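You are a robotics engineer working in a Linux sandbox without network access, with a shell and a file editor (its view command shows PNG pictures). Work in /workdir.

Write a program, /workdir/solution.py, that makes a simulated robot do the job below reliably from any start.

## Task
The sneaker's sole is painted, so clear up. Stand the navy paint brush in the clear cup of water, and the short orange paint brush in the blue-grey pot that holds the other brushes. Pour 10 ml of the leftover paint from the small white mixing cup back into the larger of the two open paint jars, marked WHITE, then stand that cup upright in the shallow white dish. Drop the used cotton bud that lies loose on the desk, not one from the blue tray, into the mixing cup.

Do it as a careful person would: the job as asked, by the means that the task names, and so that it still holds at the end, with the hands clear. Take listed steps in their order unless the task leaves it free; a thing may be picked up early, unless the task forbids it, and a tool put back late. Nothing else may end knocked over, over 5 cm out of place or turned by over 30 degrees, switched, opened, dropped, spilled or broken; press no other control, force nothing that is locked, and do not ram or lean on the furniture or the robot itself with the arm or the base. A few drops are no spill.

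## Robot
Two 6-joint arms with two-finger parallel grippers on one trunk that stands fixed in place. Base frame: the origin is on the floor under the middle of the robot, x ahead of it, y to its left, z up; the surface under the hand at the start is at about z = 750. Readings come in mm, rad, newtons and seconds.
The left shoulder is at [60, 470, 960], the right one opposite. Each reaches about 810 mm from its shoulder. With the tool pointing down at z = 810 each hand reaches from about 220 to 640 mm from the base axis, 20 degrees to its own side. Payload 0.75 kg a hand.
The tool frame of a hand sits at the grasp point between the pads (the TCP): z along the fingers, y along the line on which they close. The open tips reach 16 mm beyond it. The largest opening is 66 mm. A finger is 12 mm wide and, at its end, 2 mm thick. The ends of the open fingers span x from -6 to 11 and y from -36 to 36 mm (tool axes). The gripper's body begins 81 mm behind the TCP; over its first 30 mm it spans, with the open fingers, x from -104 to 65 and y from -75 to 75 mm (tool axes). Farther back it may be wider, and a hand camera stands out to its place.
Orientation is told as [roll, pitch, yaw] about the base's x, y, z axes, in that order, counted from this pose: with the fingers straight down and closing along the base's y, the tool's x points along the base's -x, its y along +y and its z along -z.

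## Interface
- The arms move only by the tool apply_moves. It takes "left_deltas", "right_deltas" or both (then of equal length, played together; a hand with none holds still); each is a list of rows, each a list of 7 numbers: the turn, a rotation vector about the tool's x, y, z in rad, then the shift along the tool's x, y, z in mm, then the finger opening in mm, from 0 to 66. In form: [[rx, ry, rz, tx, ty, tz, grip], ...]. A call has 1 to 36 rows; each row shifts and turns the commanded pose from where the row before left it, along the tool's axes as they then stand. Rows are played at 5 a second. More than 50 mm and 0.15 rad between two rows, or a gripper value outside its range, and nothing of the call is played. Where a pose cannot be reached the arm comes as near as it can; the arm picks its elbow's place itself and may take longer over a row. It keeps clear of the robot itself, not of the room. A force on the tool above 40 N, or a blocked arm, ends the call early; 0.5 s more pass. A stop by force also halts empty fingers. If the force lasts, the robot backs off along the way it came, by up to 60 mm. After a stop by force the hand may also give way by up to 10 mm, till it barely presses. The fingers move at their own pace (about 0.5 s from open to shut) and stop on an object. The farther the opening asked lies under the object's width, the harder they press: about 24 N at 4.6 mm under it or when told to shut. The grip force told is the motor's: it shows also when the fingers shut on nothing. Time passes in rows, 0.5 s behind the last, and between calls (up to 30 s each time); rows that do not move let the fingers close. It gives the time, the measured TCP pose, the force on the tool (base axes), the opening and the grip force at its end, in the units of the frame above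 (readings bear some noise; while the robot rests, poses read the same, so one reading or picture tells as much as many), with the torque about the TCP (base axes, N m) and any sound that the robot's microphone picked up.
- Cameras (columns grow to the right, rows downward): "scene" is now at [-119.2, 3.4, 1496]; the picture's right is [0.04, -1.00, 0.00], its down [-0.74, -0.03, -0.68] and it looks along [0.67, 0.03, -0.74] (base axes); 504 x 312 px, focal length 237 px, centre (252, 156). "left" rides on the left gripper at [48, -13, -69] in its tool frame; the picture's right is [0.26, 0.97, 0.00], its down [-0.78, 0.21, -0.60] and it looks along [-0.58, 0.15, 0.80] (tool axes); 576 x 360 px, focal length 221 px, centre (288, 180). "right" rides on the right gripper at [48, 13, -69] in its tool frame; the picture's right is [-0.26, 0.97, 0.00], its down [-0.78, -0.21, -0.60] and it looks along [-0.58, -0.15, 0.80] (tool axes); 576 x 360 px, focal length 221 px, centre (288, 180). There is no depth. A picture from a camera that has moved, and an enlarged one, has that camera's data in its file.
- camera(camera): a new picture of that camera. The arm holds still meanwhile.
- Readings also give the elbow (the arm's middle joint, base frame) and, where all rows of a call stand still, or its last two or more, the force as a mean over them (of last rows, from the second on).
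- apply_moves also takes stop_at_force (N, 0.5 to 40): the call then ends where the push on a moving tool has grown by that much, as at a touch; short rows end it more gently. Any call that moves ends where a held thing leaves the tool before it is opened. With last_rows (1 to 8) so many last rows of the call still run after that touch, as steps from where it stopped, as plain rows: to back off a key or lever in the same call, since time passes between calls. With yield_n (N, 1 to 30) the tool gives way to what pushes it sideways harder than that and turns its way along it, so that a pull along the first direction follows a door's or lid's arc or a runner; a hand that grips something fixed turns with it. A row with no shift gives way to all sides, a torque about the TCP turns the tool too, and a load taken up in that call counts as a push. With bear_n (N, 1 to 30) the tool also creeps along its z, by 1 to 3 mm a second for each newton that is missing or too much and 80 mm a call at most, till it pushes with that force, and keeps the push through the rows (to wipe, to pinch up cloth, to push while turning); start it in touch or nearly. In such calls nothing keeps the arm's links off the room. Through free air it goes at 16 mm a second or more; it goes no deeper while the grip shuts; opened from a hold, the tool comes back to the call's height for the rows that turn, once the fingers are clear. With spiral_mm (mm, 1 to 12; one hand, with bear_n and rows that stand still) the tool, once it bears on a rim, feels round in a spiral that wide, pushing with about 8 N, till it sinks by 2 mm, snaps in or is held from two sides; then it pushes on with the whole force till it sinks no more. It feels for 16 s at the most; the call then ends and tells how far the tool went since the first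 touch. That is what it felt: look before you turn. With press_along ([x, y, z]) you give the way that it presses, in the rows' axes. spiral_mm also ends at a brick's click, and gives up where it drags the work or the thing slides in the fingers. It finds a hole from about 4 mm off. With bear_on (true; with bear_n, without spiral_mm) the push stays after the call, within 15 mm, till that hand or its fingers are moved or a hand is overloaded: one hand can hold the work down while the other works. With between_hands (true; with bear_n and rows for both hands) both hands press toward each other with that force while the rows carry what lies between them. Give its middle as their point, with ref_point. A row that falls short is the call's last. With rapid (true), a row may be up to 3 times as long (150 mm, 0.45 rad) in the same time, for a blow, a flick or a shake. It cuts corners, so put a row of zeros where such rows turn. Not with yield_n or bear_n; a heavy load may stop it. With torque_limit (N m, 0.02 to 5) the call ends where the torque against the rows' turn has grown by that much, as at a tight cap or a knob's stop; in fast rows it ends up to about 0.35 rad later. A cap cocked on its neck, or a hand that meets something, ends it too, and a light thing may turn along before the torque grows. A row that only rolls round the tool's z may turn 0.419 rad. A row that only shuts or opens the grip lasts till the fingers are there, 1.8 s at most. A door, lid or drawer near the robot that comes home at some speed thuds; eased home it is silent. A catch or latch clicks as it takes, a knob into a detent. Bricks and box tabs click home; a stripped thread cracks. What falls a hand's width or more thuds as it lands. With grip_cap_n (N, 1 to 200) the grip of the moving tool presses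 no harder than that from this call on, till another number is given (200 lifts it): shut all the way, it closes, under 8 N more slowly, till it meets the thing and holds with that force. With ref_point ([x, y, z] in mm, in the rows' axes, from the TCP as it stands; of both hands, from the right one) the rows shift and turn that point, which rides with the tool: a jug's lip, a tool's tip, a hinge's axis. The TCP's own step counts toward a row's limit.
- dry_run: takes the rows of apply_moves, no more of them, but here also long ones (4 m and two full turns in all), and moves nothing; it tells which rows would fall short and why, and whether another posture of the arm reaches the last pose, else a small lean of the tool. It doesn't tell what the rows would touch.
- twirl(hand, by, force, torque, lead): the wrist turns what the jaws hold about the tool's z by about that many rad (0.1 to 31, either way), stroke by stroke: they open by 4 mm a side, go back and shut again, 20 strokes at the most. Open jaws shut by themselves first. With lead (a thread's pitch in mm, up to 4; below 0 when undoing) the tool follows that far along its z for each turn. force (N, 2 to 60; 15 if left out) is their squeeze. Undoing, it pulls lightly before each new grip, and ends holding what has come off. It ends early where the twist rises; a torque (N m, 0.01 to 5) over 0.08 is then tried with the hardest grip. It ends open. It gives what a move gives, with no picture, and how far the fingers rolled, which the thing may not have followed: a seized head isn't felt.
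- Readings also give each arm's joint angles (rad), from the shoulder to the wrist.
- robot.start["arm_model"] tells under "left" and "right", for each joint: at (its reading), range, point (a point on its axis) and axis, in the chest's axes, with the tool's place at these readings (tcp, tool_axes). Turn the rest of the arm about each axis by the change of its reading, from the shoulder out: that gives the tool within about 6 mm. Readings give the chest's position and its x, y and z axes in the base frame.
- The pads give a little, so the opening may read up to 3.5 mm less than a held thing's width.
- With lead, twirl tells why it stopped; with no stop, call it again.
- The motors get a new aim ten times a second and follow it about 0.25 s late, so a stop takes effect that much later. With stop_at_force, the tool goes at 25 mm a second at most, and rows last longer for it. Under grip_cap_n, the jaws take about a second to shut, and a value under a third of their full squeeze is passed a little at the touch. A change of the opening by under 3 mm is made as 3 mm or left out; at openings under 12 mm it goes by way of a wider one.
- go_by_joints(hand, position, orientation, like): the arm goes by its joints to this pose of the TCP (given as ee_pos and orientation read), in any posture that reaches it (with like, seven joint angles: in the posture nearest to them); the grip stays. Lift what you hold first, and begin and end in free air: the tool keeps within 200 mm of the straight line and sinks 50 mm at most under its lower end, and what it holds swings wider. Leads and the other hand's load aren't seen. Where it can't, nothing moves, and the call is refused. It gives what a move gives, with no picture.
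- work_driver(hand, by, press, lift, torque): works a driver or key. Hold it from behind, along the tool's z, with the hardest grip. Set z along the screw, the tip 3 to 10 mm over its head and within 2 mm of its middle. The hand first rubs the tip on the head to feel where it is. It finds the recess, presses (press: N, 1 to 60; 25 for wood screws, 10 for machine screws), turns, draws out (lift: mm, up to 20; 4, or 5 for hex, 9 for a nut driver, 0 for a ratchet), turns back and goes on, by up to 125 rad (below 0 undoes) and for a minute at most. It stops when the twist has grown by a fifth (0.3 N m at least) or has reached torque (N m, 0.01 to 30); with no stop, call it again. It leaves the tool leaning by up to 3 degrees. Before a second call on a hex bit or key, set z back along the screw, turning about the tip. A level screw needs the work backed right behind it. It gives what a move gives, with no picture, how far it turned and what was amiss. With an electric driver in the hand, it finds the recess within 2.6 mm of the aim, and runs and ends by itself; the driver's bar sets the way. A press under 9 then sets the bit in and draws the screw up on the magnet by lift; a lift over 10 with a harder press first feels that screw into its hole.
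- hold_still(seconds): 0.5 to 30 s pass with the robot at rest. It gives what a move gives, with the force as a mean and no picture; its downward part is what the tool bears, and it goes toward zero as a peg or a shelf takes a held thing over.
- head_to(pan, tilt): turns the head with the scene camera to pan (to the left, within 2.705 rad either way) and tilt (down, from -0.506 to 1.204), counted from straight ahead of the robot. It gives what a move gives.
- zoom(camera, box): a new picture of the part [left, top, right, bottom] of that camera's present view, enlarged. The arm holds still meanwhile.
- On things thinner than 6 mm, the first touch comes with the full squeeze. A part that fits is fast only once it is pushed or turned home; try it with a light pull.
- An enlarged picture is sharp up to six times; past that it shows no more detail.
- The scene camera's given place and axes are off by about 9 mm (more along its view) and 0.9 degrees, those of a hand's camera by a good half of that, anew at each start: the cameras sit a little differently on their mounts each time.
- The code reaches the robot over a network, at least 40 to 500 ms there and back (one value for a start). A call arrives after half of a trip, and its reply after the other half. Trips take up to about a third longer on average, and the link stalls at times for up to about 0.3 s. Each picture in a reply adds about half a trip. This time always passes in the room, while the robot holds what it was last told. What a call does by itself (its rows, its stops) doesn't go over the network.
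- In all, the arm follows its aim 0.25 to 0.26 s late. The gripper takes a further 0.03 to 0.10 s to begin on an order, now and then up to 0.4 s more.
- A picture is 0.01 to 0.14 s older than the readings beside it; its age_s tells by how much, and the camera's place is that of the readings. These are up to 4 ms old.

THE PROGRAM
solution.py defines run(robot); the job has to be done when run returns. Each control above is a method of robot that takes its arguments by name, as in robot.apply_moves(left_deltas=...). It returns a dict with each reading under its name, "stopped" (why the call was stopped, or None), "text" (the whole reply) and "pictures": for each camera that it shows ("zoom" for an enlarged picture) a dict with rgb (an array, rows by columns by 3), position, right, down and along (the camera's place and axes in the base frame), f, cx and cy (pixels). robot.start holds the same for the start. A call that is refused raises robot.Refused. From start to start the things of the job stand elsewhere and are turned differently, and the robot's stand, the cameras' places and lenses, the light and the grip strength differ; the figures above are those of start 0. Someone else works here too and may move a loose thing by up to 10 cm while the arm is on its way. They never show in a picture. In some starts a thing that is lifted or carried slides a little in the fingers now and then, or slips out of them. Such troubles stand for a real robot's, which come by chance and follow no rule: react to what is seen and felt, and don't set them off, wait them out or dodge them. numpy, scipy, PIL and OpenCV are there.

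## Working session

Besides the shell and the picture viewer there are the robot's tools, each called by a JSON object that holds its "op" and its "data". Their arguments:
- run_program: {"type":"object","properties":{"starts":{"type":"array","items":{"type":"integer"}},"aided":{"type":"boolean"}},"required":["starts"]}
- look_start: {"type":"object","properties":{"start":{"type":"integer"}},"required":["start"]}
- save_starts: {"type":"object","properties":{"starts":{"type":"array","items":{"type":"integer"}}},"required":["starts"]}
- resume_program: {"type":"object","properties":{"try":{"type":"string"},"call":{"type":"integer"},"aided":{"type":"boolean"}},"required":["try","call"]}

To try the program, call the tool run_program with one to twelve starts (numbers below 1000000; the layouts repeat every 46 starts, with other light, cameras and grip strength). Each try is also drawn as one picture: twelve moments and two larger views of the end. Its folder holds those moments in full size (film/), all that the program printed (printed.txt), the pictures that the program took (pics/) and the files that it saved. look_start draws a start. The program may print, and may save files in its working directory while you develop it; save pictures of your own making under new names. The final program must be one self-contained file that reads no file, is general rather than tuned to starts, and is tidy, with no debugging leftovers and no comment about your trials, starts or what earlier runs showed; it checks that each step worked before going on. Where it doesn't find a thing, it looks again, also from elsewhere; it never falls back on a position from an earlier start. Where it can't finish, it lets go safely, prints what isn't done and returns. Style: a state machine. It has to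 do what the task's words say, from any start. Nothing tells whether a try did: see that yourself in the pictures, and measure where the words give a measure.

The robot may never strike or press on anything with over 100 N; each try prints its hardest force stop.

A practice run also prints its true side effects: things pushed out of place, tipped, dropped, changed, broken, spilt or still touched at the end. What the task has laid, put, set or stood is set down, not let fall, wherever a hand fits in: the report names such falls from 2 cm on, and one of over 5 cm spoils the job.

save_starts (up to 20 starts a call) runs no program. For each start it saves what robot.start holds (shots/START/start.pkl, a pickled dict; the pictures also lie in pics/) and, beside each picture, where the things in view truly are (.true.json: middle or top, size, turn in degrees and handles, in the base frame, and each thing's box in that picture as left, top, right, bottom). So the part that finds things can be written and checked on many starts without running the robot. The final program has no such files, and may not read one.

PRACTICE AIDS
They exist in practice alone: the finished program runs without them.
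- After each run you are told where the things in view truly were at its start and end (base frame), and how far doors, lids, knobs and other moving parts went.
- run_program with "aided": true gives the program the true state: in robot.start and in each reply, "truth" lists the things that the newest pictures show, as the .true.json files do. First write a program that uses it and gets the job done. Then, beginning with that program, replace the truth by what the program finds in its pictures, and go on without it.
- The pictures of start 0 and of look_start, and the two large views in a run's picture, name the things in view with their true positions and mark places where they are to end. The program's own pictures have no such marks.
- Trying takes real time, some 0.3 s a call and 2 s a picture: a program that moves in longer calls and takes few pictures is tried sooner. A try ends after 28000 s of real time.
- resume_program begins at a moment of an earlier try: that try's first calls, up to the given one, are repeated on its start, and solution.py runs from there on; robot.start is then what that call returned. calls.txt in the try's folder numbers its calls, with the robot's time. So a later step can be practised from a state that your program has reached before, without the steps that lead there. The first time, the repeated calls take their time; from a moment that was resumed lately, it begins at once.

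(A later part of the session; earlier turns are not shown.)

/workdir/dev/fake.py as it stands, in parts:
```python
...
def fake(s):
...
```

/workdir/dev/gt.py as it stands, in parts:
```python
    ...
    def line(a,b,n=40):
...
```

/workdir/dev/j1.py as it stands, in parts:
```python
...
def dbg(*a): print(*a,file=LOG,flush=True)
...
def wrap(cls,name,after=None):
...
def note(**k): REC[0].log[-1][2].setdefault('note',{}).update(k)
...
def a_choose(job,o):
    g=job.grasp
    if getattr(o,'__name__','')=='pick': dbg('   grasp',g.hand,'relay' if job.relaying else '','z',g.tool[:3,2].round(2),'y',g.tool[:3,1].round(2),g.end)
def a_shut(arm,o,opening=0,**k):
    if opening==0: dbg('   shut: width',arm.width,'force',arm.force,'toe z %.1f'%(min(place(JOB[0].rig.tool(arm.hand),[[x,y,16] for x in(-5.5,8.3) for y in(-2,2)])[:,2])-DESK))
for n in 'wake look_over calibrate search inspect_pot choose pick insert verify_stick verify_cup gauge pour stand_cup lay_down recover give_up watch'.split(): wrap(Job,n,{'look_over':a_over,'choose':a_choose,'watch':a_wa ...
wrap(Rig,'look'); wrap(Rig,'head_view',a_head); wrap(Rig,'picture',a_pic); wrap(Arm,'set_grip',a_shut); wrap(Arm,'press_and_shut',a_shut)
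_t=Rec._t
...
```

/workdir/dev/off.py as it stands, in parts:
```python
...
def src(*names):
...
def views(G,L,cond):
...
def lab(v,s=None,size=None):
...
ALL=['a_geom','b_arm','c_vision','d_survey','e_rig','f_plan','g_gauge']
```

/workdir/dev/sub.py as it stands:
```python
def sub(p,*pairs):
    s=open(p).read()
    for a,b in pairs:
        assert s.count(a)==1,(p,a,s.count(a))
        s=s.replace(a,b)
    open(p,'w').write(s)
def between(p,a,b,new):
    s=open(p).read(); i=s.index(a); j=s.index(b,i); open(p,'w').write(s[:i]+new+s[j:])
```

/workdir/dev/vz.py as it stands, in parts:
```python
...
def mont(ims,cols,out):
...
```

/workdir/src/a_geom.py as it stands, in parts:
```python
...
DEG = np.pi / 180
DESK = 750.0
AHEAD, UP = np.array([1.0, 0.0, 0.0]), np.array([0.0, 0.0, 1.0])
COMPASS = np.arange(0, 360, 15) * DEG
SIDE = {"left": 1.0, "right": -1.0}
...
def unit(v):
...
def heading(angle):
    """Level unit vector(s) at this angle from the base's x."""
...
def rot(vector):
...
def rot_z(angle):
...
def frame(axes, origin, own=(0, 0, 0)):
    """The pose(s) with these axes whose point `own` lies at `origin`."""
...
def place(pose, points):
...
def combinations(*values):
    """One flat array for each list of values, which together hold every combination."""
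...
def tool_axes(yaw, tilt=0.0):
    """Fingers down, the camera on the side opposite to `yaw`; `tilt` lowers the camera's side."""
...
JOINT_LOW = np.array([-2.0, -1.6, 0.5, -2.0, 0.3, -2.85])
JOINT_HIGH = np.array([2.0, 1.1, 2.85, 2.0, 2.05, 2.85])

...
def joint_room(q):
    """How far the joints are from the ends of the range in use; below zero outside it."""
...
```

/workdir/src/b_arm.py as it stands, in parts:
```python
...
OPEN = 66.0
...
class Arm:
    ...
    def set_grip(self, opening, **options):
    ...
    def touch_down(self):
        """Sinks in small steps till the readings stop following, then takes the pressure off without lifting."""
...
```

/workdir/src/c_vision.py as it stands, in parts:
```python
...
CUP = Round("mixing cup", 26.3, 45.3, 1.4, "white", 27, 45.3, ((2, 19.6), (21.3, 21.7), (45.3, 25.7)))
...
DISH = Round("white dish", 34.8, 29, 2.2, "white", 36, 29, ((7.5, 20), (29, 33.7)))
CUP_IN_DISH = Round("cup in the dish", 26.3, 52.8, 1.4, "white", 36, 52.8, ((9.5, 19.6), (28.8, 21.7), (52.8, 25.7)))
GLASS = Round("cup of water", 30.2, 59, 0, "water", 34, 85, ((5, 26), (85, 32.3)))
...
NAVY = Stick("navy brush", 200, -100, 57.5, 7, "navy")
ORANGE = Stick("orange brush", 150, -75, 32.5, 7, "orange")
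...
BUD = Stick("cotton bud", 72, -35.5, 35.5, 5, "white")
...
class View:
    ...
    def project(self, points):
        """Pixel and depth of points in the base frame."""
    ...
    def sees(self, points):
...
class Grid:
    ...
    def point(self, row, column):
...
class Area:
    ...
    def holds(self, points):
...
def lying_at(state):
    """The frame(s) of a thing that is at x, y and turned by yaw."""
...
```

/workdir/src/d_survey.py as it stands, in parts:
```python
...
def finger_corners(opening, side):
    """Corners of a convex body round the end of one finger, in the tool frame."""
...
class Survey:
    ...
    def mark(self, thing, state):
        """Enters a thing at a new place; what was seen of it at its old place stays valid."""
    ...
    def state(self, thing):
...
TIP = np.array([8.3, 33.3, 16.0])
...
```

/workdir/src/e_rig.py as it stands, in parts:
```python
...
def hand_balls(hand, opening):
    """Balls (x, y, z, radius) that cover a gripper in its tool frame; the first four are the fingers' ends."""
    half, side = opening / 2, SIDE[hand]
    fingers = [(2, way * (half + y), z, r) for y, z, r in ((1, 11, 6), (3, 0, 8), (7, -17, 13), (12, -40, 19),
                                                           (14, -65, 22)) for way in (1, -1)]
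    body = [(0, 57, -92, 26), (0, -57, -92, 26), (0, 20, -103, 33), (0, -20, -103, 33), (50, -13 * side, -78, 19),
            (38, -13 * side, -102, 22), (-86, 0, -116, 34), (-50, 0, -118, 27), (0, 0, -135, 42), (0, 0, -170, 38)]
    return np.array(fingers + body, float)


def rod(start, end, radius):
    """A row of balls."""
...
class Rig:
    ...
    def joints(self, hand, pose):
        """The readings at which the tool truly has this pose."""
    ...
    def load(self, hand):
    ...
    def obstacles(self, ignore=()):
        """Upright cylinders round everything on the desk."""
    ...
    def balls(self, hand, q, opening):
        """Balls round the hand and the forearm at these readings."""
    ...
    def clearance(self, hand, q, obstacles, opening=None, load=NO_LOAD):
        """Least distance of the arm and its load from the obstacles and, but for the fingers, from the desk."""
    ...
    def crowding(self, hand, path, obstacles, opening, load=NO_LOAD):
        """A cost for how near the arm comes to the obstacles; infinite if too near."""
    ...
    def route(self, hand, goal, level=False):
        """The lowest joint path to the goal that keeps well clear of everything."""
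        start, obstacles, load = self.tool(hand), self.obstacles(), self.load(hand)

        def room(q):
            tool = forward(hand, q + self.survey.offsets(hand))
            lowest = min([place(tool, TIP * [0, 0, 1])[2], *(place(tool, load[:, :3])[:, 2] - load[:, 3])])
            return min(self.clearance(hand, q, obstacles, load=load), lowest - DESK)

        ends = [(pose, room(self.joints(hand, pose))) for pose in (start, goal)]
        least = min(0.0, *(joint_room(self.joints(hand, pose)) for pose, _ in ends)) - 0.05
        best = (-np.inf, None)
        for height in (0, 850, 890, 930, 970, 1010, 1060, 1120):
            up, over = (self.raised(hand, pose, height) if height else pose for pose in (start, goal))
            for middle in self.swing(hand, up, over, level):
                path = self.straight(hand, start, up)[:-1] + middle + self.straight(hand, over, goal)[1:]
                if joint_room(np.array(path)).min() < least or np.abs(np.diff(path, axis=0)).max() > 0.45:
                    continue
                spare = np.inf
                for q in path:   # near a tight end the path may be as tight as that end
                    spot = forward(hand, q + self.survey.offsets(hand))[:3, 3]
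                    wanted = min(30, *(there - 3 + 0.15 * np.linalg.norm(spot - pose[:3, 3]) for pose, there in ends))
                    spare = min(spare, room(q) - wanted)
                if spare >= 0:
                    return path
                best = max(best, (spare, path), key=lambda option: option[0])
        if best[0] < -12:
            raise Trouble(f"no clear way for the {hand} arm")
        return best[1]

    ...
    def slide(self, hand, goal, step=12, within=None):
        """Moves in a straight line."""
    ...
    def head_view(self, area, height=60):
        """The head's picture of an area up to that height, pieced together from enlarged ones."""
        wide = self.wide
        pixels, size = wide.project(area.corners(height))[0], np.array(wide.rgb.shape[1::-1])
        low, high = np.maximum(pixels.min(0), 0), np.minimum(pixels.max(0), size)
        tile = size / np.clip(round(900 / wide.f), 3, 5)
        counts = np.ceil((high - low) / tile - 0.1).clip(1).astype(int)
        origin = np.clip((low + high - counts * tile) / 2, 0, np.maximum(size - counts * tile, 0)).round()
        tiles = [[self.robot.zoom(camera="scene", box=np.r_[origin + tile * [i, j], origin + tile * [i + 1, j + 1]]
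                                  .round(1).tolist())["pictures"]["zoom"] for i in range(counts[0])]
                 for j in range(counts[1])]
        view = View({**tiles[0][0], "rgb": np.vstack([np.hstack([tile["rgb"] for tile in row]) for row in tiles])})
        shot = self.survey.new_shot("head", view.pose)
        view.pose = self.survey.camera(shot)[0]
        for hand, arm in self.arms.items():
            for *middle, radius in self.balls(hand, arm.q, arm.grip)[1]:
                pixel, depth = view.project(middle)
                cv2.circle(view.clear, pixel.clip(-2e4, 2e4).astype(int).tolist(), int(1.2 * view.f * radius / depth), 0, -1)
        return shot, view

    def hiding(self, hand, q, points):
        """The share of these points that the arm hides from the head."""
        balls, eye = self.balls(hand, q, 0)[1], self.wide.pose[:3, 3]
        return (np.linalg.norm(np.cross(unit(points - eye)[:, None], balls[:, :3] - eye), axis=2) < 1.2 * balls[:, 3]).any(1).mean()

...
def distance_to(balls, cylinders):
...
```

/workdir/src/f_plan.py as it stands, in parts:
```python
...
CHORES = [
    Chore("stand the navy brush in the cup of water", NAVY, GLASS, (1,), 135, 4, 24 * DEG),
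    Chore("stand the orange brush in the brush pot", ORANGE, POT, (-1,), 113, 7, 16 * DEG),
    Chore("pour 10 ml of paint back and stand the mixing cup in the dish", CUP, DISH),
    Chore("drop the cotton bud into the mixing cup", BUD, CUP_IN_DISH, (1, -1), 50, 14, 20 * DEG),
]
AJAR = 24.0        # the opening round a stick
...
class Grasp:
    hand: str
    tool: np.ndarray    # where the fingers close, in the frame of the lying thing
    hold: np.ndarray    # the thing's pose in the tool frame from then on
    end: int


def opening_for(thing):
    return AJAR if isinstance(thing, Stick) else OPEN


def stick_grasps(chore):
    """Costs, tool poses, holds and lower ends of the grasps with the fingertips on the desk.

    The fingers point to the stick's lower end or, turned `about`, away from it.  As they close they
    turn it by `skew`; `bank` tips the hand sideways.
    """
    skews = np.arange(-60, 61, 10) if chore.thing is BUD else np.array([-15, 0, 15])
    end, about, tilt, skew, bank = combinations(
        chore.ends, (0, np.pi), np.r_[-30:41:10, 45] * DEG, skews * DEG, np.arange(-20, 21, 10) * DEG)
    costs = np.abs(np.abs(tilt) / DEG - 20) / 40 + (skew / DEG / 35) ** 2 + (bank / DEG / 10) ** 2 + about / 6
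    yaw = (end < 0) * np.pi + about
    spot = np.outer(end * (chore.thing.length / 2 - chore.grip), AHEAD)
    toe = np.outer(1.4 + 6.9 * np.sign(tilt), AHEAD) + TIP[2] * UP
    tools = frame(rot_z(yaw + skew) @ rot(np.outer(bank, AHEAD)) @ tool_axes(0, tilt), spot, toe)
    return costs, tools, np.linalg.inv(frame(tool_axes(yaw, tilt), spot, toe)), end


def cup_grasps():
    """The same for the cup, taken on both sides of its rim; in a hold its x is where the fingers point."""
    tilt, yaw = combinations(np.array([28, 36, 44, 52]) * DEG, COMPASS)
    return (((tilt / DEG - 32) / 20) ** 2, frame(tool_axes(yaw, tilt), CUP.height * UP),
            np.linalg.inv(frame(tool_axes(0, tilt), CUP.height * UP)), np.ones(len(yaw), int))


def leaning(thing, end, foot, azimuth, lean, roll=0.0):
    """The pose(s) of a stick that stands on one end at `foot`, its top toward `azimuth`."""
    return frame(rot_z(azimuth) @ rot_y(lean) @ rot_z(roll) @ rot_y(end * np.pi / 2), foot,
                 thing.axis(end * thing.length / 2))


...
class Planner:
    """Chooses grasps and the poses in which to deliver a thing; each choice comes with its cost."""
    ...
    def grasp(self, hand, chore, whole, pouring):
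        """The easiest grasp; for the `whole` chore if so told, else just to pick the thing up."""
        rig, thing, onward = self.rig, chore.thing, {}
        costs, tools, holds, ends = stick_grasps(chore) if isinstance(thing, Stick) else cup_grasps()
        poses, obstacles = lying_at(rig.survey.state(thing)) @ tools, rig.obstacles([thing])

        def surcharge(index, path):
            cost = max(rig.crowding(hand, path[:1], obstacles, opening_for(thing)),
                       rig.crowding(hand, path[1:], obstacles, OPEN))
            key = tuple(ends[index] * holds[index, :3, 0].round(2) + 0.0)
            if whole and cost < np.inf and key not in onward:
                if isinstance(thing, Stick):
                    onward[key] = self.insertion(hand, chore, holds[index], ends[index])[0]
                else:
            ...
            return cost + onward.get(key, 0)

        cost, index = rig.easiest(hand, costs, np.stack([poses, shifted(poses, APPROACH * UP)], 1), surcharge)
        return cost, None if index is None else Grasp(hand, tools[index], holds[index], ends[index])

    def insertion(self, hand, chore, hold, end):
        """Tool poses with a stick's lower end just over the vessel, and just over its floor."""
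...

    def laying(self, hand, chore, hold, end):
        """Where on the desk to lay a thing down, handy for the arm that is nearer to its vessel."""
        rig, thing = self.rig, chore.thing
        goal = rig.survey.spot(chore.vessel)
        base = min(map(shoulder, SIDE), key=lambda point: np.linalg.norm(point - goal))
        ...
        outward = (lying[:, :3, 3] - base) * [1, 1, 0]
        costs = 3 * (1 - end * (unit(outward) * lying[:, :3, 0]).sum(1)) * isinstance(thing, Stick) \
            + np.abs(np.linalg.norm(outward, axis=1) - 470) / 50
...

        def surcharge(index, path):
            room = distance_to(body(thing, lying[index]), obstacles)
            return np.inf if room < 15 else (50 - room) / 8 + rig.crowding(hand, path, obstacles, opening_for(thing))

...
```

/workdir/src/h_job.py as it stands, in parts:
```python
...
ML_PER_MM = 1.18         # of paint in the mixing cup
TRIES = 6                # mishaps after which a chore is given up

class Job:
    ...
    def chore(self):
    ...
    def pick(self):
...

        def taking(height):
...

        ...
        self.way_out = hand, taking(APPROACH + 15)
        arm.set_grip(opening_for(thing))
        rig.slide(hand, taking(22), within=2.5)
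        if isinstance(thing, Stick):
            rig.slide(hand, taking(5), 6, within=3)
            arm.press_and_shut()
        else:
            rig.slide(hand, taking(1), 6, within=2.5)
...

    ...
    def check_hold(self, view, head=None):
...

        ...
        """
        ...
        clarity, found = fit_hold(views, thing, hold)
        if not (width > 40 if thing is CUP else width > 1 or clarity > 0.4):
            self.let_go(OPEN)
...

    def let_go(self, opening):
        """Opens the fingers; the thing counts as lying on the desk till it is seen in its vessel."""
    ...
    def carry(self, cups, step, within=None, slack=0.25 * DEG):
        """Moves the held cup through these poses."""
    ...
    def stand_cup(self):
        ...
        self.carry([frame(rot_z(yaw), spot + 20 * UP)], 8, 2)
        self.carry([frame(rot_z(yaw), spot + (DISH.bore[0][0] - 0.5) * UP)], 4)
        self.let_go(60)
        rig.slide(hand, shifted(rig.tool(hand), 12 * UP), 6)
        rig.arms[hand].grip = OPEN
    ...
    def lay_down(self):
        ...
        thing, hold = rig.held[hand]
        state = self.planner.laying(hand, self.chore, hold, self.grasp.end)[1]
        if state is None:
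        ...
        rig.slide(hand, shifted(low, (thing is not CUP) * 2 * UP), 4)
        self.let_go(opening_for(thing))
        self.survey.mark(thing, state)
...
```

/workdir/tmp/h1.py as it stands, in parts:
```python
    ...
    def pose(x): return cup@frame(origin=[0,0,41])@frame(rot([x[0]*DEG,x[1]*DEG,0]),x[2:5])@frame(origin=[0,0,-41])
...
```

```bash
cd /workdir && cat > tmp/e2.py <<'EOF'
from sub import *
sub('/workdir/src/e_rig.py',
("""                    spare = min(spare, room(q) - wanted)
""","""                    spare = min(spare, (room(q) - wanted) / max(wanted, 12))
"""),
("""        if best[0] < -12:
            raise""","""        if best[0] < -0.75:
            self.shunned.append(goal)
            raise"""))
sub('/workdir/src/f_plan.py',
("""(1, -1), 50, 14, 20 * DEG),""","""(1, -1), 47, 20, 20 * DEG),"""),
("""    end: int


def opening_for(thing):
    return AJAR if isinstance(thing, Stick) else OPEN
""","""    end: int
    opening: float
"""))
between('/workdir/src/f_plan.py','def stick_grasps','def leaning(','''def stick_grasps(chore):
    """Costs, tool poses, holds, lower ends and openings of the grasps with the fingertips on the desk.

    The fingers point to the stick's lower end or, turned `about`, away from it.  As they close they
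    turn it by `skew`, though tilted ones may then ride up on it; `bank` tips the hand sideways.
    """
    skews = np.arange(-70, 71, 10) if chore.thing is BUD else np.array([-15, 0, 15])
    end, about, tilt, skew, bank = combinations(chore.ends, (0, 180), np.r_[-30:41:10, 45, 50], skews, (-10, 0, 10))
    costs = np.abs(np.abs(tilt) - 15) / 40 + (skew / 35) ** 2 + (bank / 10) ** 2 + about / 360 \\
        + (np.abs(tilt) > 10) * np.maximum(np.abs(skew) - 15, 0) / 1.5 + 3 * (tilt > 45)
    yaw, tilt, skew, bank = (180 * (end < 0) + about) * DEG, tilt * DEG, skew * DEG, bank * DEG
    spot = np.outer(end * (chore.thing.length / 2 - chore.grip), AHEAD)
    toe = np.outer(1.4 + 6.9 * np.sign(tilt), AHEAD) + TIP[2] * UP
    tools = frame(rot_z(yaw + skew) @ rot(np.outer(bank, AHEAD)) @ tool_axes(0, tilt), spot, toe)
    return costs, tools, np.linalg.inv(frame(tool_axes(yaw, tilt), spot, toe)), end, AJAR + 10 * np.abs(np.tan(skew))


def cup_grasps():
    """The same for the cup, taken on both sides of its rim; in a hold its x is where the fingers point."""
    tilt, yaw, end, opening = combinations(np.array([28, 36, 44, 52]) * DEG, COMPASS, [1], [OPEN])
    return (((tilt / DEG - 32) / 20) ** 2, frame(tool_axes(yaw, tilt), CUP.height * UP),
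            np.linalg.inv(frame(tool_axes(0, tilt), CUP.height * UP)), end, opening)


''')
sub('/workdir/src/f_plan.py',
("costs, tools, holds, ends = stick","costs, tools, holds, ends, openings = stick"),
("rig.crowding(hand, path[:1], obstacles, opening_for(thing)),","rig.crowding(hand, path[:1], obstacles, openings[index]),"),
("Grasp(hand, tools[index], holds[index], ends[index])","Grasp(hand, tools[index], holds[index], ends[index], openings[index])"),
("def laying(self, hand, chore, hold, end):","def laying(self, grasp, chore, hold):"),
("""        rig, thing = self.rig, chore.thing
        goal =""","""        rig, thing, hand = self.rig, chore.thing, grasp.hand
        goal ="""),
("3 * (1 - end * (unit","3 * (1 - grasp.end * (unit"),
("rig.crowding(hand, path, obstacles, opening_for(thing))","rig.crowding(hand, path, obstacles, grasp.opening)"))
sub('/workdir/src/h_job.py',
("TRIES = 6  ","TRIES = 8  "),
("arm.set_grip(opening_for(thing))","arm.set_grip(grasp.opening)"),
("""            rig.slide(hand, taking(5), 6, within=3)
            arm.press_and_shut()
""","""            rig.slide(hand, taking(7), 6)
            arm.touch_down()
            if abs(grasp.tool[2, 1]) > 0.1:   # the lower finger of a banked hand rises as it closes
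                arm.set_grip(grasp.opening - 12)
                arm.touch_down()
            arm.set_grip(0, grip_cap_n=6)
            arm.set_grip(0, grip_cap_n=200)
"""),
("if not (width > 40 if thing is CUP else width > 1 or clarity > 0.4):","if width < (40 if thing is CUP else 1.5):"),
("self.planner.laying(hand, self.chore, hold, self.grasp.end)","self.planner.laying(self.grasp, self.chore, hold)"),
("self.let_go(opening_for(thing))","self.let_go(self.grasp.opening)"),
("""        self.carry([frame(rot_z(yaw), spot + (DISH.bore[0][0] - 0.5) * UP)], 4)
        self.let_go(60)
""","""        toe = place(np.linalg.inv(rig.held[hand][1]), finger_corners(52, 1))[:, 2].min()
        self.carry([frame(rot_z(yaw), spot + max(DISH.bore[0][0] - 0.5, DISH.height + 5 - toe) * UP)], 4)
        self.let_go(59)
"""))
sub('/workdir/dev/j1.py',("; wrap(Arm,'press_and_shut',a_shut)","; wrap(Arm,'touch_down',lambda arm,o:dbg('   touch %.1f'%toez(arm)))"),
("def a_shut(arm,o,opening=0,**k):","def toez(arm): return min(place(JOB[0].rig.tool(arm.hand),[[x,y*(arm.width/2+2),16] for x in(-5.5,8.3) for y in(-1,1)])[:,2])-DESK\ndef a_shut(arm,o,opening=0,**k):"),
("    if opening==0: dbg(","    if opening==0 and k.get('grip_cap_n')!=6: dbg("),
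("'z',g.tool[:3,2].round(2),'y',g.tool[:3,1].round(2),g.end)","'tilt %.0f bank %.0f skew %.0f'%(-np.degrees(np.arcsin(g.tool[2,0])),np.degrees(np.arcsin(g.tool[2,1])),np.degrees(np.arctan((g.opening-AJAR)/10))),g.end)"))
EOF
./py tmp/e2.py; sed -n 180,199p src/d_survey.py; cat > tmp/pl.py <<'EOF'
from fake import *
def d(g): return 't%.0f b%.0f s%.0f'%(-np.degrees(np.arcsin(g.tool[2,0])),np.degrees(np.arcsin(g.tool[2,1])),np.degrees(np.arctan((g.opening-AJAR)/10)))
for s in eval(sys.argv[1]):
    rig=fake(s); P=Planner(rig); S=rig.survey; o=f'{s:2d}'; t0=time.time()
    for ch in CHORES:
        if ch.thing not in S.marks: continue
        for it in range(2):
            c,g=min((P.grasp(h,ch,True,True) for h in SIDE),key=lambda p:p[0])
            if c<14: break
            c0,g0=min((P.grasp(h,ch,False,True) for h in SIDE),key=lambda p:p[0])
            if g0 is None: o+=' | NONE'; g=None; break
            if c-c0<10: break
            cl,st=P.laying(g0,ch,g0.hold); o+=f' | RELAY({c:.1f}) {g0.hand[0]} {c0:.1f} {d(g0)} lay {cl:.1f}'; S.mark(ch.thing,st)
        if g is not None:
            o+=f' | {g.hand[0]} {c:.1f}'
            if isinstance(ch.thing,Stick):
                tool=P.insertion(g.hand,ch,g.hold,g.end)[1][1]; up=-g.end*(tool@g.hold)[:3,0]; az=np.arctan2(up[1],up[0]); o+=' '+d(g)
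                if ch.thing is NAVY: rig.standing[GLASS]=rod(-25*heading(az)+5*UP,87*heading(az)+171*UP,5)
        del S.marks[ch.thing]
        if ch.thing is CUP: S.mark(CUP_IN_DISH,S.state(DISH))
    print(o,' %.0fs'%(time.time()-t0),flush=True)
EOF
./py tmp/pl.py "range(15)" > tmp/o1.txt & ./py tmp/pl.py "range(15,30)" > tmp/o2.txt; wait; cat tmp/o1.txt tmp/o2.txt
```

```text
POSTURE_SIGMA = DEG * np.array([0.15, 0.25, 0.25, 0.25, 0.25, 0.25])
TIP = np.array([8.3, 33.3, 16.0])


def own_twists(pose):
    """Twists of turns about, then shifts along, a pose's own axes."""
    axes = pose[:3, :3].T
    return np.block([[axes, np.cross(pose[:3, 3], axes)], [np.zeros((3, 3)), axes]])


def line_errors(camera, points, normals, offsets):
    """How far points project from their lines in the picture, the gradient of that, and their depth."""
    local = (points - camera[:3, 3]) @ camera[:3, :3]
    across = (normals * local[:, :2]).sum(1) / local[:, 2]
    pull = np.column_stack([normals, -across]) / local[:, 2:]
    return across - offsets, pull @ camera[:3, :3].T, local[:, 2]


 0 | r 1.9 t40 b0 s0 | r 7.1 t10 b0 s15 | l 0.0 | l 5.8 t0 b10 s10  5s
 1 | r 2.0 t40 b0 s15 | r 4.0 t40 b0 s0 | l 0.1 | r 10.2 t-10 b-10 s20  4s
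 2 | r 3.0 t20 b-10 s15 | r 5.6 t10 b0 s15 | l 0.1 | l 3.3 t40 b0 s10  4s
 3 | r 3.4 t20 b-10 s0 | r 5.7 t-10 b0 s0 | l 0.3 | l 3.4 t40 b0 s10  5s
 4 | r 3.8 t-30 b0 s0 | r 4.8 t39 b10 s15 | l 1.4 | NONE  5s
 5 | r 1.9 t40 b0 s15 | r 6.6 t20 b10 s15 | l 2.9 | l 2.6 t40 b0 s10  7s
 6 | r 1.3 t30 b0 s0 | r 8.5 t0 b0 s0 | l 0.3  3s
 7 | r 5.1 t0 b10 s15 | r 10.0 t-20 b10 s15 | l 0.8 | l 3.3 t20 b0 s0  7s
 8 | r 2.2 t-20 b0 s0 | RELAY(inf) r 6.2 t44 b10 s15 lay 3.4 | r 3.6 t40 b0 s0 | l 0.3 | RELAY(16.1) r 3.4 t30 b0 s10 lay 2.6 | l 2.7 t20 b0 s10  8s
 9 | r 5.8 t20 b10 s15 | r 4.7 t20 b0 s15 | l 3.7 | l 3.4 t40 b0 s0  7s
10 | r 2.4 t30 b0 s0 | r 6.2 t10 b0 s15 | l 0.7 | r 4.3 t30 b0 s0  5s
11 | r 2.8 t40 b0 s0 | r 5.6 t10 b0 s15 | l 1.2 | l 6.1 t44 b-10 s10  6s
12 | r 1.7 t30 b0 s0 | r 6.2 t20 b0 s15 | l 0.6 | NONE  5s
13 | r 2.2 t30 b0 s0 | r 5.0 t39 b10 s15 | l 0.1 | r 9.1 t10 b10 s50  6s
14 | r 7.3 t20 b-10 s0 | r 6.1 t44 b-10 s0 | l 0.1 | l 4.4 t39 b10 s10  4s
15 | r 1.7 t-20 b0 s0 | r 7.6 t0 b0 s15 | l 1.2 | l 5.7 t39 b-10 s10  3s
16 | r 5.7 t10 b-10 s15 | r 4.4 t30 b0 s15 | l 0.4 | l 3.2 t40 b0 s10  8s
17 | r 3.2 t39 b10 s15 | r 3.9 t40 b0 s15 | l 0.1 | l 7.3 t10 b10 s40  5s
18 | r 1.9 t-20 b0 s0 | RELAY(inf) l 0.5 t20 b0 s0 lay 2.4 | r 4.7 t10 b0 s0 | l 3.2  4s
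19 | r 3.3 t30 b0 s15 | r 5.8 t20 b-10 s15 | l 0.1 | l 7.6 t-20 b10 s10  6s
20 | r 2.3 t40 b0 s0 | r 8.0 t-10 b-10 s15 | l 0.1 | l 4.4 t20 b-10 s10  5s
21 | r 1.3 t30 b0 s0 | r 4.9 t-20 b0 s0 | l 1.0 | l 3.3 t40 b0 s10  5s
22 | r 3.0 t20 b-10 s15 | r 4.8 t10 b0 s0 | l 0.2 | l 10.6 t39 b-10 s20  5s
23 | r 6.5 t10 b-10 s15 | r 5.4 t30 b0 s15 | l 2.1 | l 18.8 t39 b10 s30  5s
24 | r 2.9 t-20 b-10 s15 | r 4.8 t20 b0 s15 | l 1.2  5s
25 | l 1.4 t20 b0 s0 | r 5.4 t20 b0 s15 | l 0.0  2s
26 | r 1.4 t30 b0 s0 | RELAY(inf) r 1.1 t20 b0 s15 lay 1.6 | r 4.2 t45 b0 s0 | l 1.4 | l 2.9 t30 b0 s10  8s
27 | r 1.3 t20 b0 s0 | r 9.1 t10 b10 s15 | l 0.2 | l 2.0 t40 b0 s0  8s
28 | r 5.0 t10 b0 s15 | r 4.1 t30 b0 s15 | l 0.3 | l 3.6 t40 b0 s10  6s
29 | r 1.8 t-30 b0 s0 | r 7.5 t-10 b-10 s15 | l 0.3  4s
```

```bash
cd /workdir && cat > tmp/hb2.py <<'EOF'
from off import *
G=src(*ALL); globals().update(G); ims=[]
for run in ['014_start0','014_start1','014_start2','014_start4','014_start5','014_start6']:
    L=load(run)
    for v in views(G,L,lambda t,n,k:'watch' in t):
        for h in SIDE:
            T=v.note['tools'][h]; B=hand_balls(h,v.note['widths'][h]); uv,z=v.project(place(T,B[:,:3]))
            if not (v.sees(place(T,B[10:12,:3]))|True).all() or not ((uv[10:12]>20)&(uv[10:12]<np.array(v.rgb.shape[1::-1])-20)).all(): continue
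            im=np.clip((v.rgb/255.)**.5*255,0,255).astype(np.uint8).copy()
            for u,d,b in list(zip(uv,z,B))[8:]: cv2.circle(im,tuple(u.astype(int).tolist()),int(v.f*b[3]/d),(255,255,0),1)
            for a in ([[0,-75,-81],[0,75,-81]],[[0,-75,-111],[0,75,-111]],[[-15,75,-81],[15,75,-81]],[[-15,-75,-81],[15,-75,-81]]):
                p=v.project(place(T,a))[0].astype(int); cv2.line(im,tuple(p[0].tolist()),tuple(p[1].tolist()),(255,0,0),1)
            c=v.project(place(T,[-10,0,-80]))[0].astype(int); r=int(v.f*120/z[10]); im=cv2.copyMakeBorder(im,r,r,r,r,0)[c[1]:c[1]+2*r,c[0]:c[0]+2*r]
            d=unit(np.linalg.inv(T)@np.r_[v.pose[:3,3],1])[:3]
            ims.append(lab(cv2.resize(im,(400,400)),f'{run[-1]} {v.i} {h[0]} {d.round(1)}'))
print(len(ims)); mont(ims[::max(1,len(ims)//9)][:9],3,'/workdir/tmp/m.png')
EOF
./py tmp/hb2.py
```

```text
14
```

View /workdir/tmp/m.png

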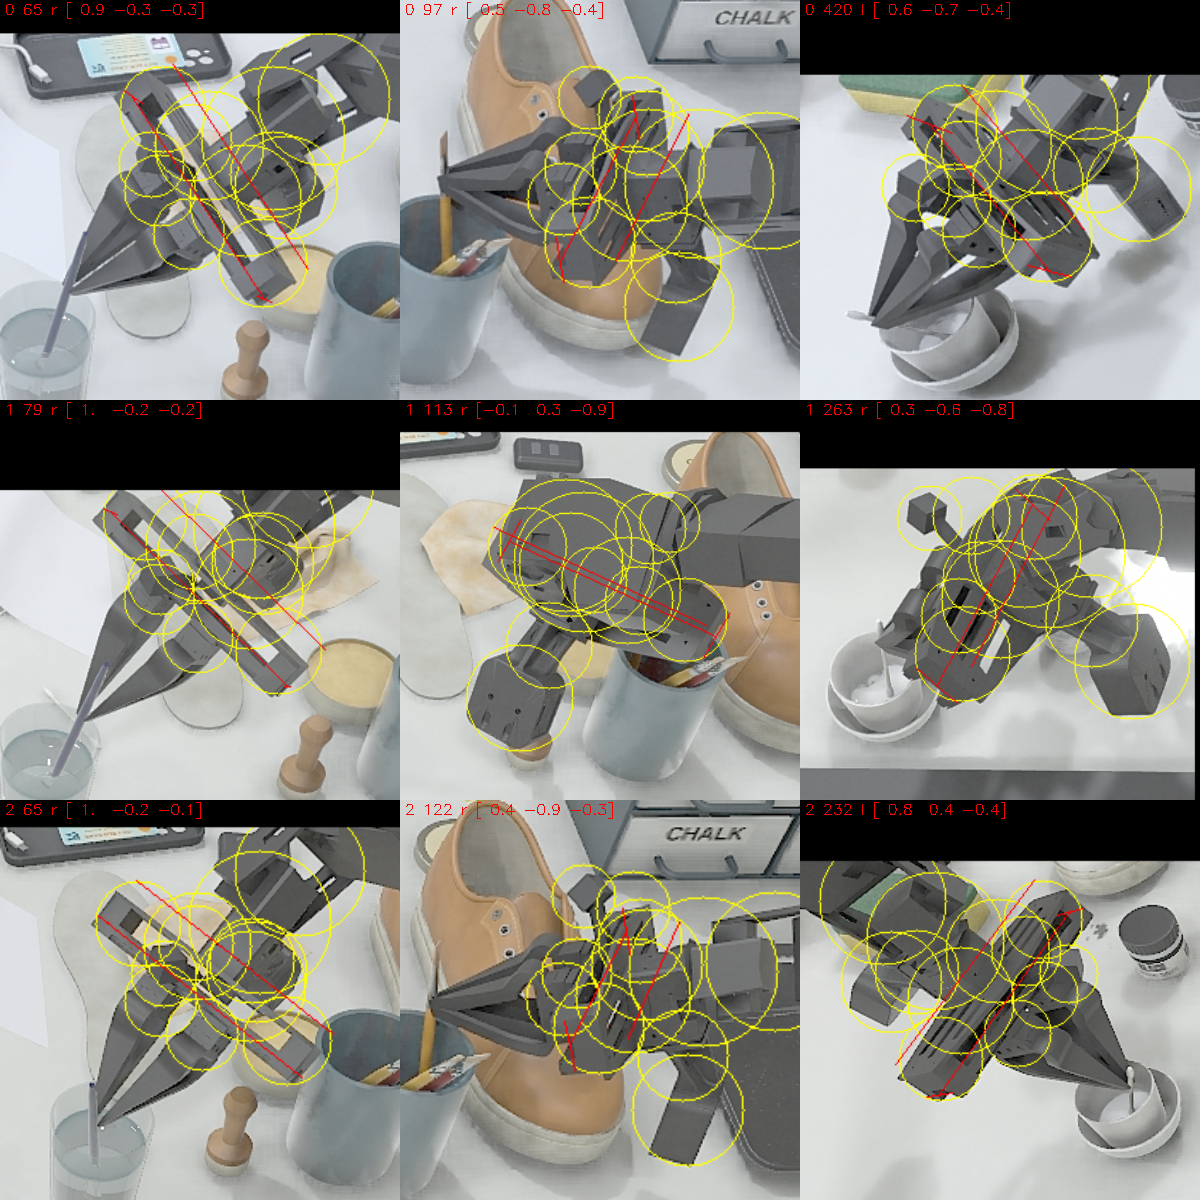

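```bash
cd /workdir && cat > tmp/e3.py <<'EOF'
from sub import *
sub('/workdir/src/e_rig.py',
("""    body = [(0, 57, -92, 26), (0, -57, -92, 26), (0, 20, -103, 33), (0, -20, -103, 33), (50, -13 * side, -78, 19),
            (38, -13 * side, -102, 22), (-86, 0, -116, 34), (-50, 0, -118, 27), (0, 0, -135, 42), (0, 0, -170, 38)]
    return np.array(fingers + body, float)""",
"""    rail = [(x, y, -92, 15) for x in (-12, 12) for y in (-61, -41, 41, 61)]
    body = [(0, 15, -103, 30), (0, -15, -103, 30), (50, -13 * side, -75, 15), (38, -13 * side, -100, 20),
            (-86, 0, -116, 34), (-50, 0, -118, 27), (0, 0, -135, 42), (0, 0, -170, 38)]
    return np.array(fingers + rail + body, float)"""),
("int(1.2 * view.f * radius / depth)","int(view.f * (radius + 7) / depth)"),
("axis=2) < 1.2 * balls[:, 3])","axis=2) < balls[:, 3] + 7)"))
EOF
./py tmp/e3.py; ./py tmp/pl.py "[4,12,23]" > tmp/o1.txt & ./py tmp/pl.py "[1,8,13,22]" > tmp/o2.txt; wait; cat tmp/o1.txt tmp/o2.txt; ./py tmp/hb2.py
```

```text
 4 | r 3.8 t-30 b0 s0 | r 4.8 t39 b10 s15 | l 1.3 | NONE  5s
12 | r 1.7 t30 b0 s0 | r 6.2 t20 b0 s15 | l 0.6 | NONE  5s
23 | r 6.8 t10 b-10 s15 | r 5.0 t30 b0 s15 | l 2.1 | l 11.6 t44 b10 s20  5s
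 1 | r 2.0 t40 b0 s0 | r 3.8 t40 b0 s0 | l 0.1 | r 9.3 t20 b10 s10  5s
 8 | r 2.2 t-20 b0 s0 | RELAY(inf) r 6.2 t44 b10 s15 lay 3.9 | r 3.9 t45 b0 s0 | l 0.3 | RELAY(16.5) r 3.1 t30 b0 s10 lay 2.6 | l 3.3 t30 b0 s0  8s
13 | r 2.2 t30 b0 s0 | r 4.8 t39 b10 s15 | l 0.1 | r 9.9 t10 b10 s50  6s
22 | r 3.1 t20 b-10 s15 | r 4.7 t20 b0 s0 | l 0.2 | l 10.2 t39 b-10 s20  5s
23
```

View /workdir/tmp/m.png

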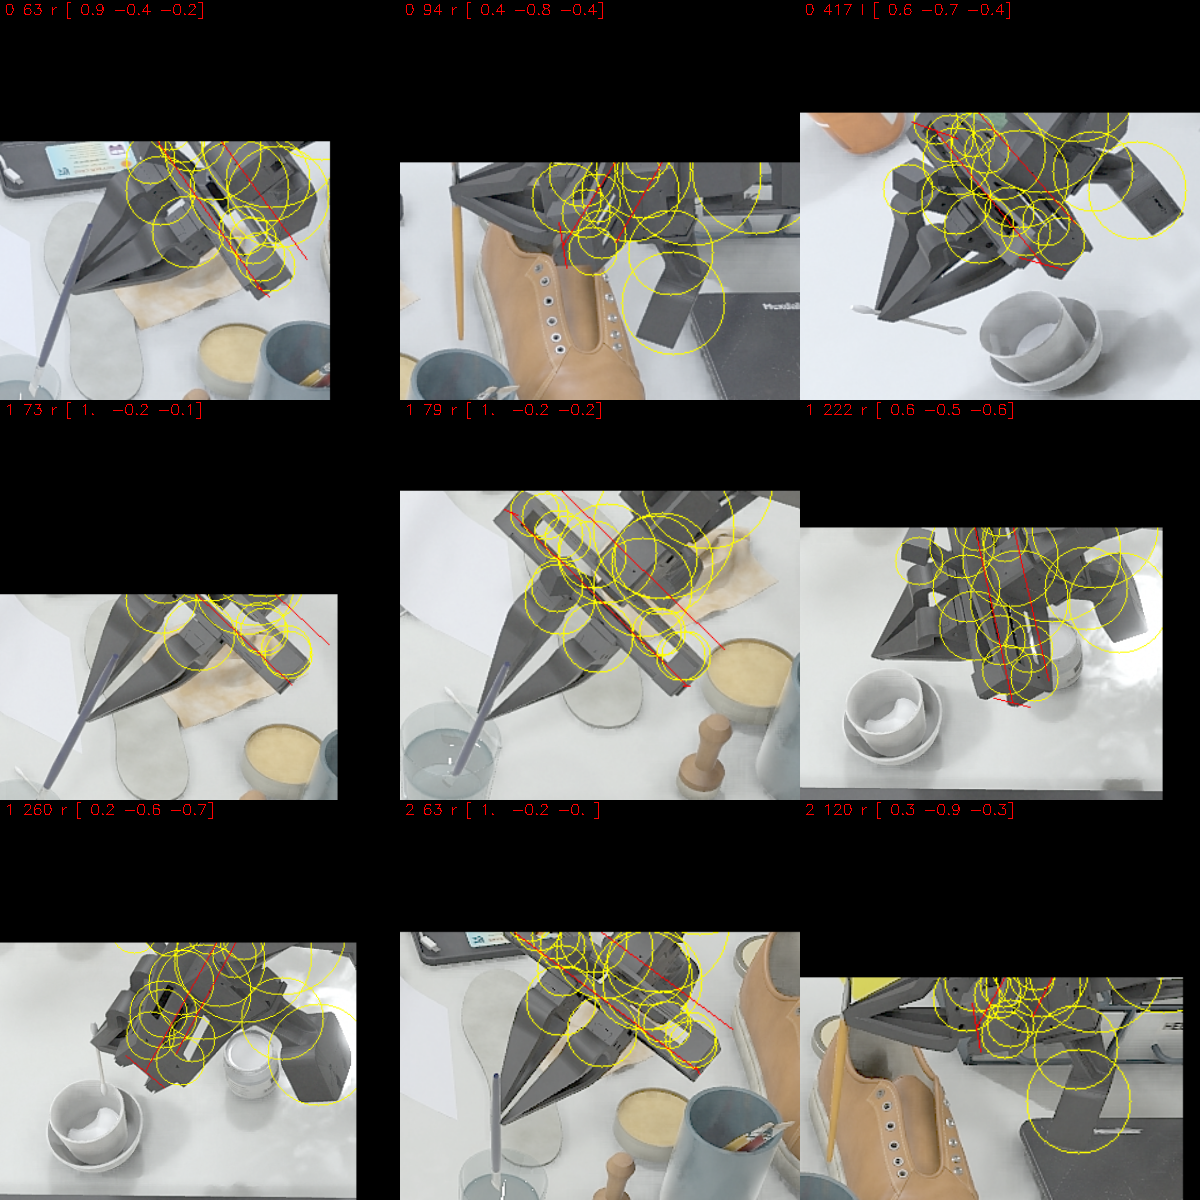

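```bash
cd /workdir && cat > tmp/bf.py <<'EOF'
from fake import *
for s in (4,12):
    rig=fake(s); S=rig.survey
    for t in (NAVY,ORANGE,CUP): del S.marks[t]
    ob=rig.obstacles([BUD]); Lp=lying_at(S.state(BUD))
    al,ab,tilt,skew,bank=combinations((-25,-11,11,25),(0,180),np.arange(-30,61,5),np.arange(-70,71,10),(-20,-10,0,10,20))
    toe=np.outer(1.4+6.9*np.sign(tilt),AHEAD)+16*UP
    P=Lp@frame(rot_z((ab+skew)*DEG)@rot(np.outer(bank*DEG,AHEAD))@tool_axes(0,tilt*DEG),np.outer(al,AHEAD),toe)
    for h in SIDE:
        Q=rig.joints(h,P); Q2=Q.copy(); Q2[:,2]=np.maximum(Q2[:,2],.6); ok=np.flatnonzero((joint_room(Q2)>0)&(Q[:,2]>.3))
        C=np.array([rig.clearance(h,Q[i],ob,30) for i in ok]); print(s,h,len(ok))
        for name,m in (('any',C>-99),('safe',(abs(tilt[ok])<=10)|(abs(skew[ok])<=20)),('safe+elbow',((abs(tilt[ok])<=10)|(abs(skew[ok])<=20))&(Q[ok,2]>.5)&(abs(bank[ok])<=10))):
            for j in [j for j in np.argsort(-C) if m[j]][:3]:
                i=ok[j]; B=rig.balls(h,Q[i],30)[1]; print('  ',name,'clear %.0f'%C[j],al[i],ab[i],'t',tilt[i],'s',skew[i],'b',bank[i],Q[i],'ball',np.argmin([distance_to(b[None],ob) for b in B]),'desk %.0f'%((B[10:,2]-B[10:,3]).min()-750))
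import pickle; st=pickle.load(open('/workdir/shots/0/start.pkl','rb')); print([j['range'] for j in st['arm_model']['left']['joints']] if 'joints' in st['arm_model']['left'] else st['arm_model']['left'])
EOF
./py tmp/bf.py
```

```text
4 left 0
4 right 1340
   any clear 16 -25 180 t 10 s 30 b 20 [0.59 1.09 0.8  0.09 0.87 0.89] ball 20 desk 63
   any clear 13 -11 180 t 10 s 30 b 20 [0.62 1.08 0.82 0.08 0.86 0.92] ball 15 desk 63
   any clear 13 -25 180 t 10 s 20 b 20 [ 0.62  1.08  0.83 -0.01  0.85  1.14] ball 15 desk 63
   safe clear 16 -25 180 t 10 s 30 b 20 [0.59 1.09 0.8  0.09 0.87 0.89] ball 20 desk 63
   safe clear 13 -11 180 t 10 s 30 b 20 [0.62 1.08 0.82 0.08 0.86 0.92] ball 15 desk 63
   safe clear 13 -25 180 t 10 s 20 b 20 [ 0.62  1.08  0.83 -0.01  0.85  1.14] ball 15 desk 63
12 left 0
12 right 2739
   any clear 24 -25 0 t 15 s 40 b -20 [ 0.49  1.07  0.85  0.46  1.12 -2.39] ball 22 desk 53
   any clear 22 -25 0 t 20 s 30 b -20 [ 0.47  1.06  0.89  0.53  1.09 -2.29] ball 6 desk 48
   any clear 19 -25 0 t 30 s 20 b -20 [ 0.43  1.09  0.89  0.68  1.11 -2.26] ball 17 desk 35
   safe clear 19 -25 0 t 30 s 20 b -20 [ 0.43  1.09  0.89  0.68  1.11 -2.26] ball 17 desk 35
   safe clear 19 -25 0 t 10 s 40 b -20 [ 0.52  1.02  0.95  0.4   1.01 -2.35] ball 22 desk 58
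   safe clear 19 -25 0 t 10 s 50 b -20 [ 0.5   1.07  0.84  0.41  1.13 -2.51] ball 22 desk 58
   safe+elbow clear 17 -25 0 t 40 s 0 b -10 [ 0.4   1.09  0.91  0.8   1.1  -1.98] ball 17 desk 25
   safe+elbow clear 14 -25 0 t 35 s 0 b -10 [ 0.43  1.07  0.93  0.71  1.06 -1.91] ball 6 desk 33
   safe+elbow clear 12 -25 0 t 45 s -10 b -10 [ 0.39  1.03  1.1   0.97  0.96 -2.03] ball 17 desk 17
{'at': [0.86708, 0.06336, 0.0, 1.4385, -0.00052, 1.65056, 0.86621], 'range': [[-3.05433, 3.05433], [-1.81514, 1.22173], [0.0, 0.0], [0.03491, 3.10669], [-3.05433, 3.05433], [-1.8326, 2.19911], [-3.05433, 3.05433]], 'point': [[60.0, 470.0, -48.0], [60.0, 470.0, 0.0], [60.0, 470.0, 0.0], [110.7, 410.2, 295.6], [239.8, 258.1, 309.4], [304.4, 182.0, 316.3], [303.7, 182.9, 211.6]], 'axis': [[0.0, 0.0, -1.0], [0.7625, 0.647, 0.0], [0.0, 0.0, 0.0], [0.7625, 0.647, 0.0], [-0.6455, 0.7607, -0.0689], [0.7625, 0.647, 0.0005], [0.0066, -0.0087, 0.9999]], 'slides': [False, False, False, False, False, False, False], 'tcp': [303.1, 183.7, 116.6], 'tool_axes': [[-1.0, 0.0001, 0.0058], [0.0001, 1.0, 0.0087], [-0.0058, 0.0087, -0.9999]]}
```

```bash
cd /workdir && sed -i 's/JOINT_HIGH = np.array(\[2.0, 1.1,/JOINT_HIGH = np.array([2.0, 1.2,/' src/a_geom.py && ./py tmp/pl.py "[4,12,23]" > tmp/o1.txt & cd /workdir; sleep 1; ./py tmp/pl.py "[1,8,13,22]" > tmp/o2.txt; wait; cat tmp/o1.txt tmp/o2.txt; ./py tmp/bf.py | grep -v "^\[\|^{" | cut -c1-130
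```

```text
 4 | r 3.8 t-20 b0 s0 | r 4.8 t39 b10 s15 | l 0.6 | RELAY(inf) r 23.3 t20 b10 s40 lay 0.4 | l 4.2 t39 b-10 s10  10s
12 | r 1.7 t20 b0 s0 | r 5.3 t10 b0 s15 | l 0.1 | NONE  5s
23 | r 6.4 t10 b-10 s15 | r 6.5 t10 b-10 s15 | l 0.4 | r 10.5 t45 b0 s10  6s
 1 | r 1.9 t40 b0 s0 | r 3.8 t40 b0 s0 | l 0.1 | r 8.4 t20 b10 s0  6s
 8 | r 2.2 t-20 b0 s0 | RELAY(inf) r 6.2 t44 b10 s15 lay 3.5 | r 3.9 t45 b0 s0 | l 0.1 | l 10.0 t29 b-10 s20  5s
13 | r 2.2 t30 b0 s0 | r 4.8 t39 b10 s15 | l 0.1 | r 9.0 t10 b0 s50  7s
22 | r 2.9 t20 b-10 s15 | r 4.7 t20 b0 s0 | l 0.0 | l 8.2 t29 b-10 s10  8s
4 left 93
   any clear 30 25 180 t 40 s 20 b -20 [0.78 1.15 0.83 0.16 0.41 0.3 ] ball 14 desk 30
   any clear 30 25 180 t 40 s 10 b -20 [ 0.74  1.18  0.76  0.46  0.5  -0.12] ball 22 desk 30
   any clear 28 25 180 t 35 s -20 b 20 [ 0.83  1.2   0.69 -0.12  0.57 -0.39] ball 7 desk 28
   safe clear 30 25 180 t 40 s 20 b -20 [0.78 1.15 0.83 0.16 0.41 0.3 ] ball 14 desk 30
   safe clear 30 25 180 t 40 s 10 b -20 [ 0.74  1.18  0.76  0.46  0.5  -0.12] ball 22 desk 30
   safe clear 28 25 180 t 35 s -20 b 20 [ 0.83  1.2   0.69 -0.12  0.57 -0.39] ball 7 desk 28
   safe+elbow clear 26 25 180 t 40 s 10 b -10 [0.79 1.18 0.73 0.1  0.51 0.12] ball 10 desk 30
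   safe+elbow clear 25 25 180 t 40 s -20 b 10 [ 0.77  1.19  0.71  0.27  0.55 -0.66] ball 7 desk 25
   safe+elbow clear 25 25 180 t 40 s -10 b 10 [ 0.81  1.18  0.74 -0.    0.51 -0.26] ball 10 desk 25
4 right 2058
   any clear 24 -25 180 t 0 s 20 b 20 [0.57 1.16 0.66 0.2  1.03 0.98] ball 20 desk 66
   any clear 22 -25 180 t 5 s 20 b 20 [0.59 1.12 0.73 0.11 0.94 1.05] ball 15 desk 65
   any clear 19 -25 180 t 5 s 30 b 20 [0.57 1.16 0.66 0.18 1.   0.83] ball 20 desk 65
   safe clear 24 -25 180 t 0 s 20 b 20 [0.57 1.16 0.66 0.2  1.03 0.98] ball 20 desk 66
   safe clear 22 -25 180 t 5 s 20 b 20 [0.59 1.12 0.73 0.11 0.94 1.05] ball 15 desk 65
   safe clear 19 -25 180 t 5 s 30 b 20 [0.57 1.16 0.66 0.18 1.   0.83] ball 20 desk 65
   safe+elbow clear -8 -25 0 t -20 s 20 b -10 [ 0.71  1.2   0.59 -0.3   1.09 -1.81] ball 13 desk 61
   safe+elbow clear -12 -11 180 t 20 s 20 b 10 [ 0.72  1.2   0.58 -0.3   1.1   1.35] ball 14 desk 57
   safe+elbow clear -12 11 180 t 20 s 20 b 10 [ 0.76  1.2   0.57 -0.31  1.11  1.38] ball 14 desk 57
12 left 70
   any clear 21 25 180 t 40 s -20 b 20 [ 0.77  1.2   0.72  0.51  0.55 -1.24] ball 1 desk 21
   any clear 19 25 180 t 45 s 20 b -20 [ 0.75  1.19  0.79  0.73  0.47 -0.48] ball 5 desk 22
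   any clear 16 25 180 t 40 s -10 b 20 [ 0.82  1.16  0.79  0.26  0.44 -0.87] ball 5 desk 21
   safe clear 21 25 180 t 40 s -20 b 20 [ 0.77  1.2   0.72  0.51  0.55 -1.24] ball 1 desk 21
   safe clear 19 25 180 t 45 s 20 b -20 [ 0.75  1.19  0.79  0.73  0.47 -0.48] ball 5 desk 22
   safe clear 16 25 180 t 40 s -10 b 20 [ 0.82  1.16  0.79  0.26  0.44 -0.87] ball 5 desk 21
   safe+elbow clear 15 25 180 t 45 s 0 b 10 [ 0.8   1.16  0.82  0.4   0.4  -0.77] ball 5 desk 17
   safe+elbow clear 13 25 180 t 50 s 10 b -10 [ 0.75  1.17  0.85  0.86  0.41 -0.86] ball 5 desk 13
   safe+elbow clear 12 25 180 t 45 s 10 b 0 [ 0.8   1.17  0.8   0.37  0.43 -0.49] ball 7 desk 20
12 right 3528
   any clear 27 -25 0 t 20 s 40 b -20 [ 0.47  1.15  0.71  0.51  1.25 -2.41] ball 4 desk 48
   any clear 24 -25 0 t 25 s 30 b -20 [ 0.45  1.12  0.78  0.59  1.2  -2.32] ball 13 desk 41
   any clear 24 -25 0 t 15 s 50 b -20 [ 0.48  1.16  0.67  0.45  1.28 -2.52] ball 22 desk 53
   safe clear 21 -25 0 t 35 s 10 b -10 [ 0.42  1.17  0.71  0.67  1.26 -1.97] ball 4 desk 33
   safe clear 19 -25 0 t 30 s 20 b -20 [ 0.43  1.09  0.89  0.68  1.11 -2.26] ball 17 desk 35
   safe clear 19 -25 0 t 10 s 40 b -10 [ 0.55  1.17  0.6   0.25  1.32 -2.18] ball 6 desk 64
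   safe+elbow clear 21 -25 0 t 35 s 10 b -10 [ 0.42  1.17  0.71  0.67  1.26 -1.97] ball 4 desk 33
   safe+elbow clear 19 -25 0 t 10 s 40 b -10 [ 0.55  1.17  0.6   0.25  1.32 -2.18] ball 6 desk 64
   safe+elbow clear 19 -25 0 t 5 s 60 b -10 [ 0.56  1.18  0.57  0.19  1.34 -2.49] ball 22 desk 68
```

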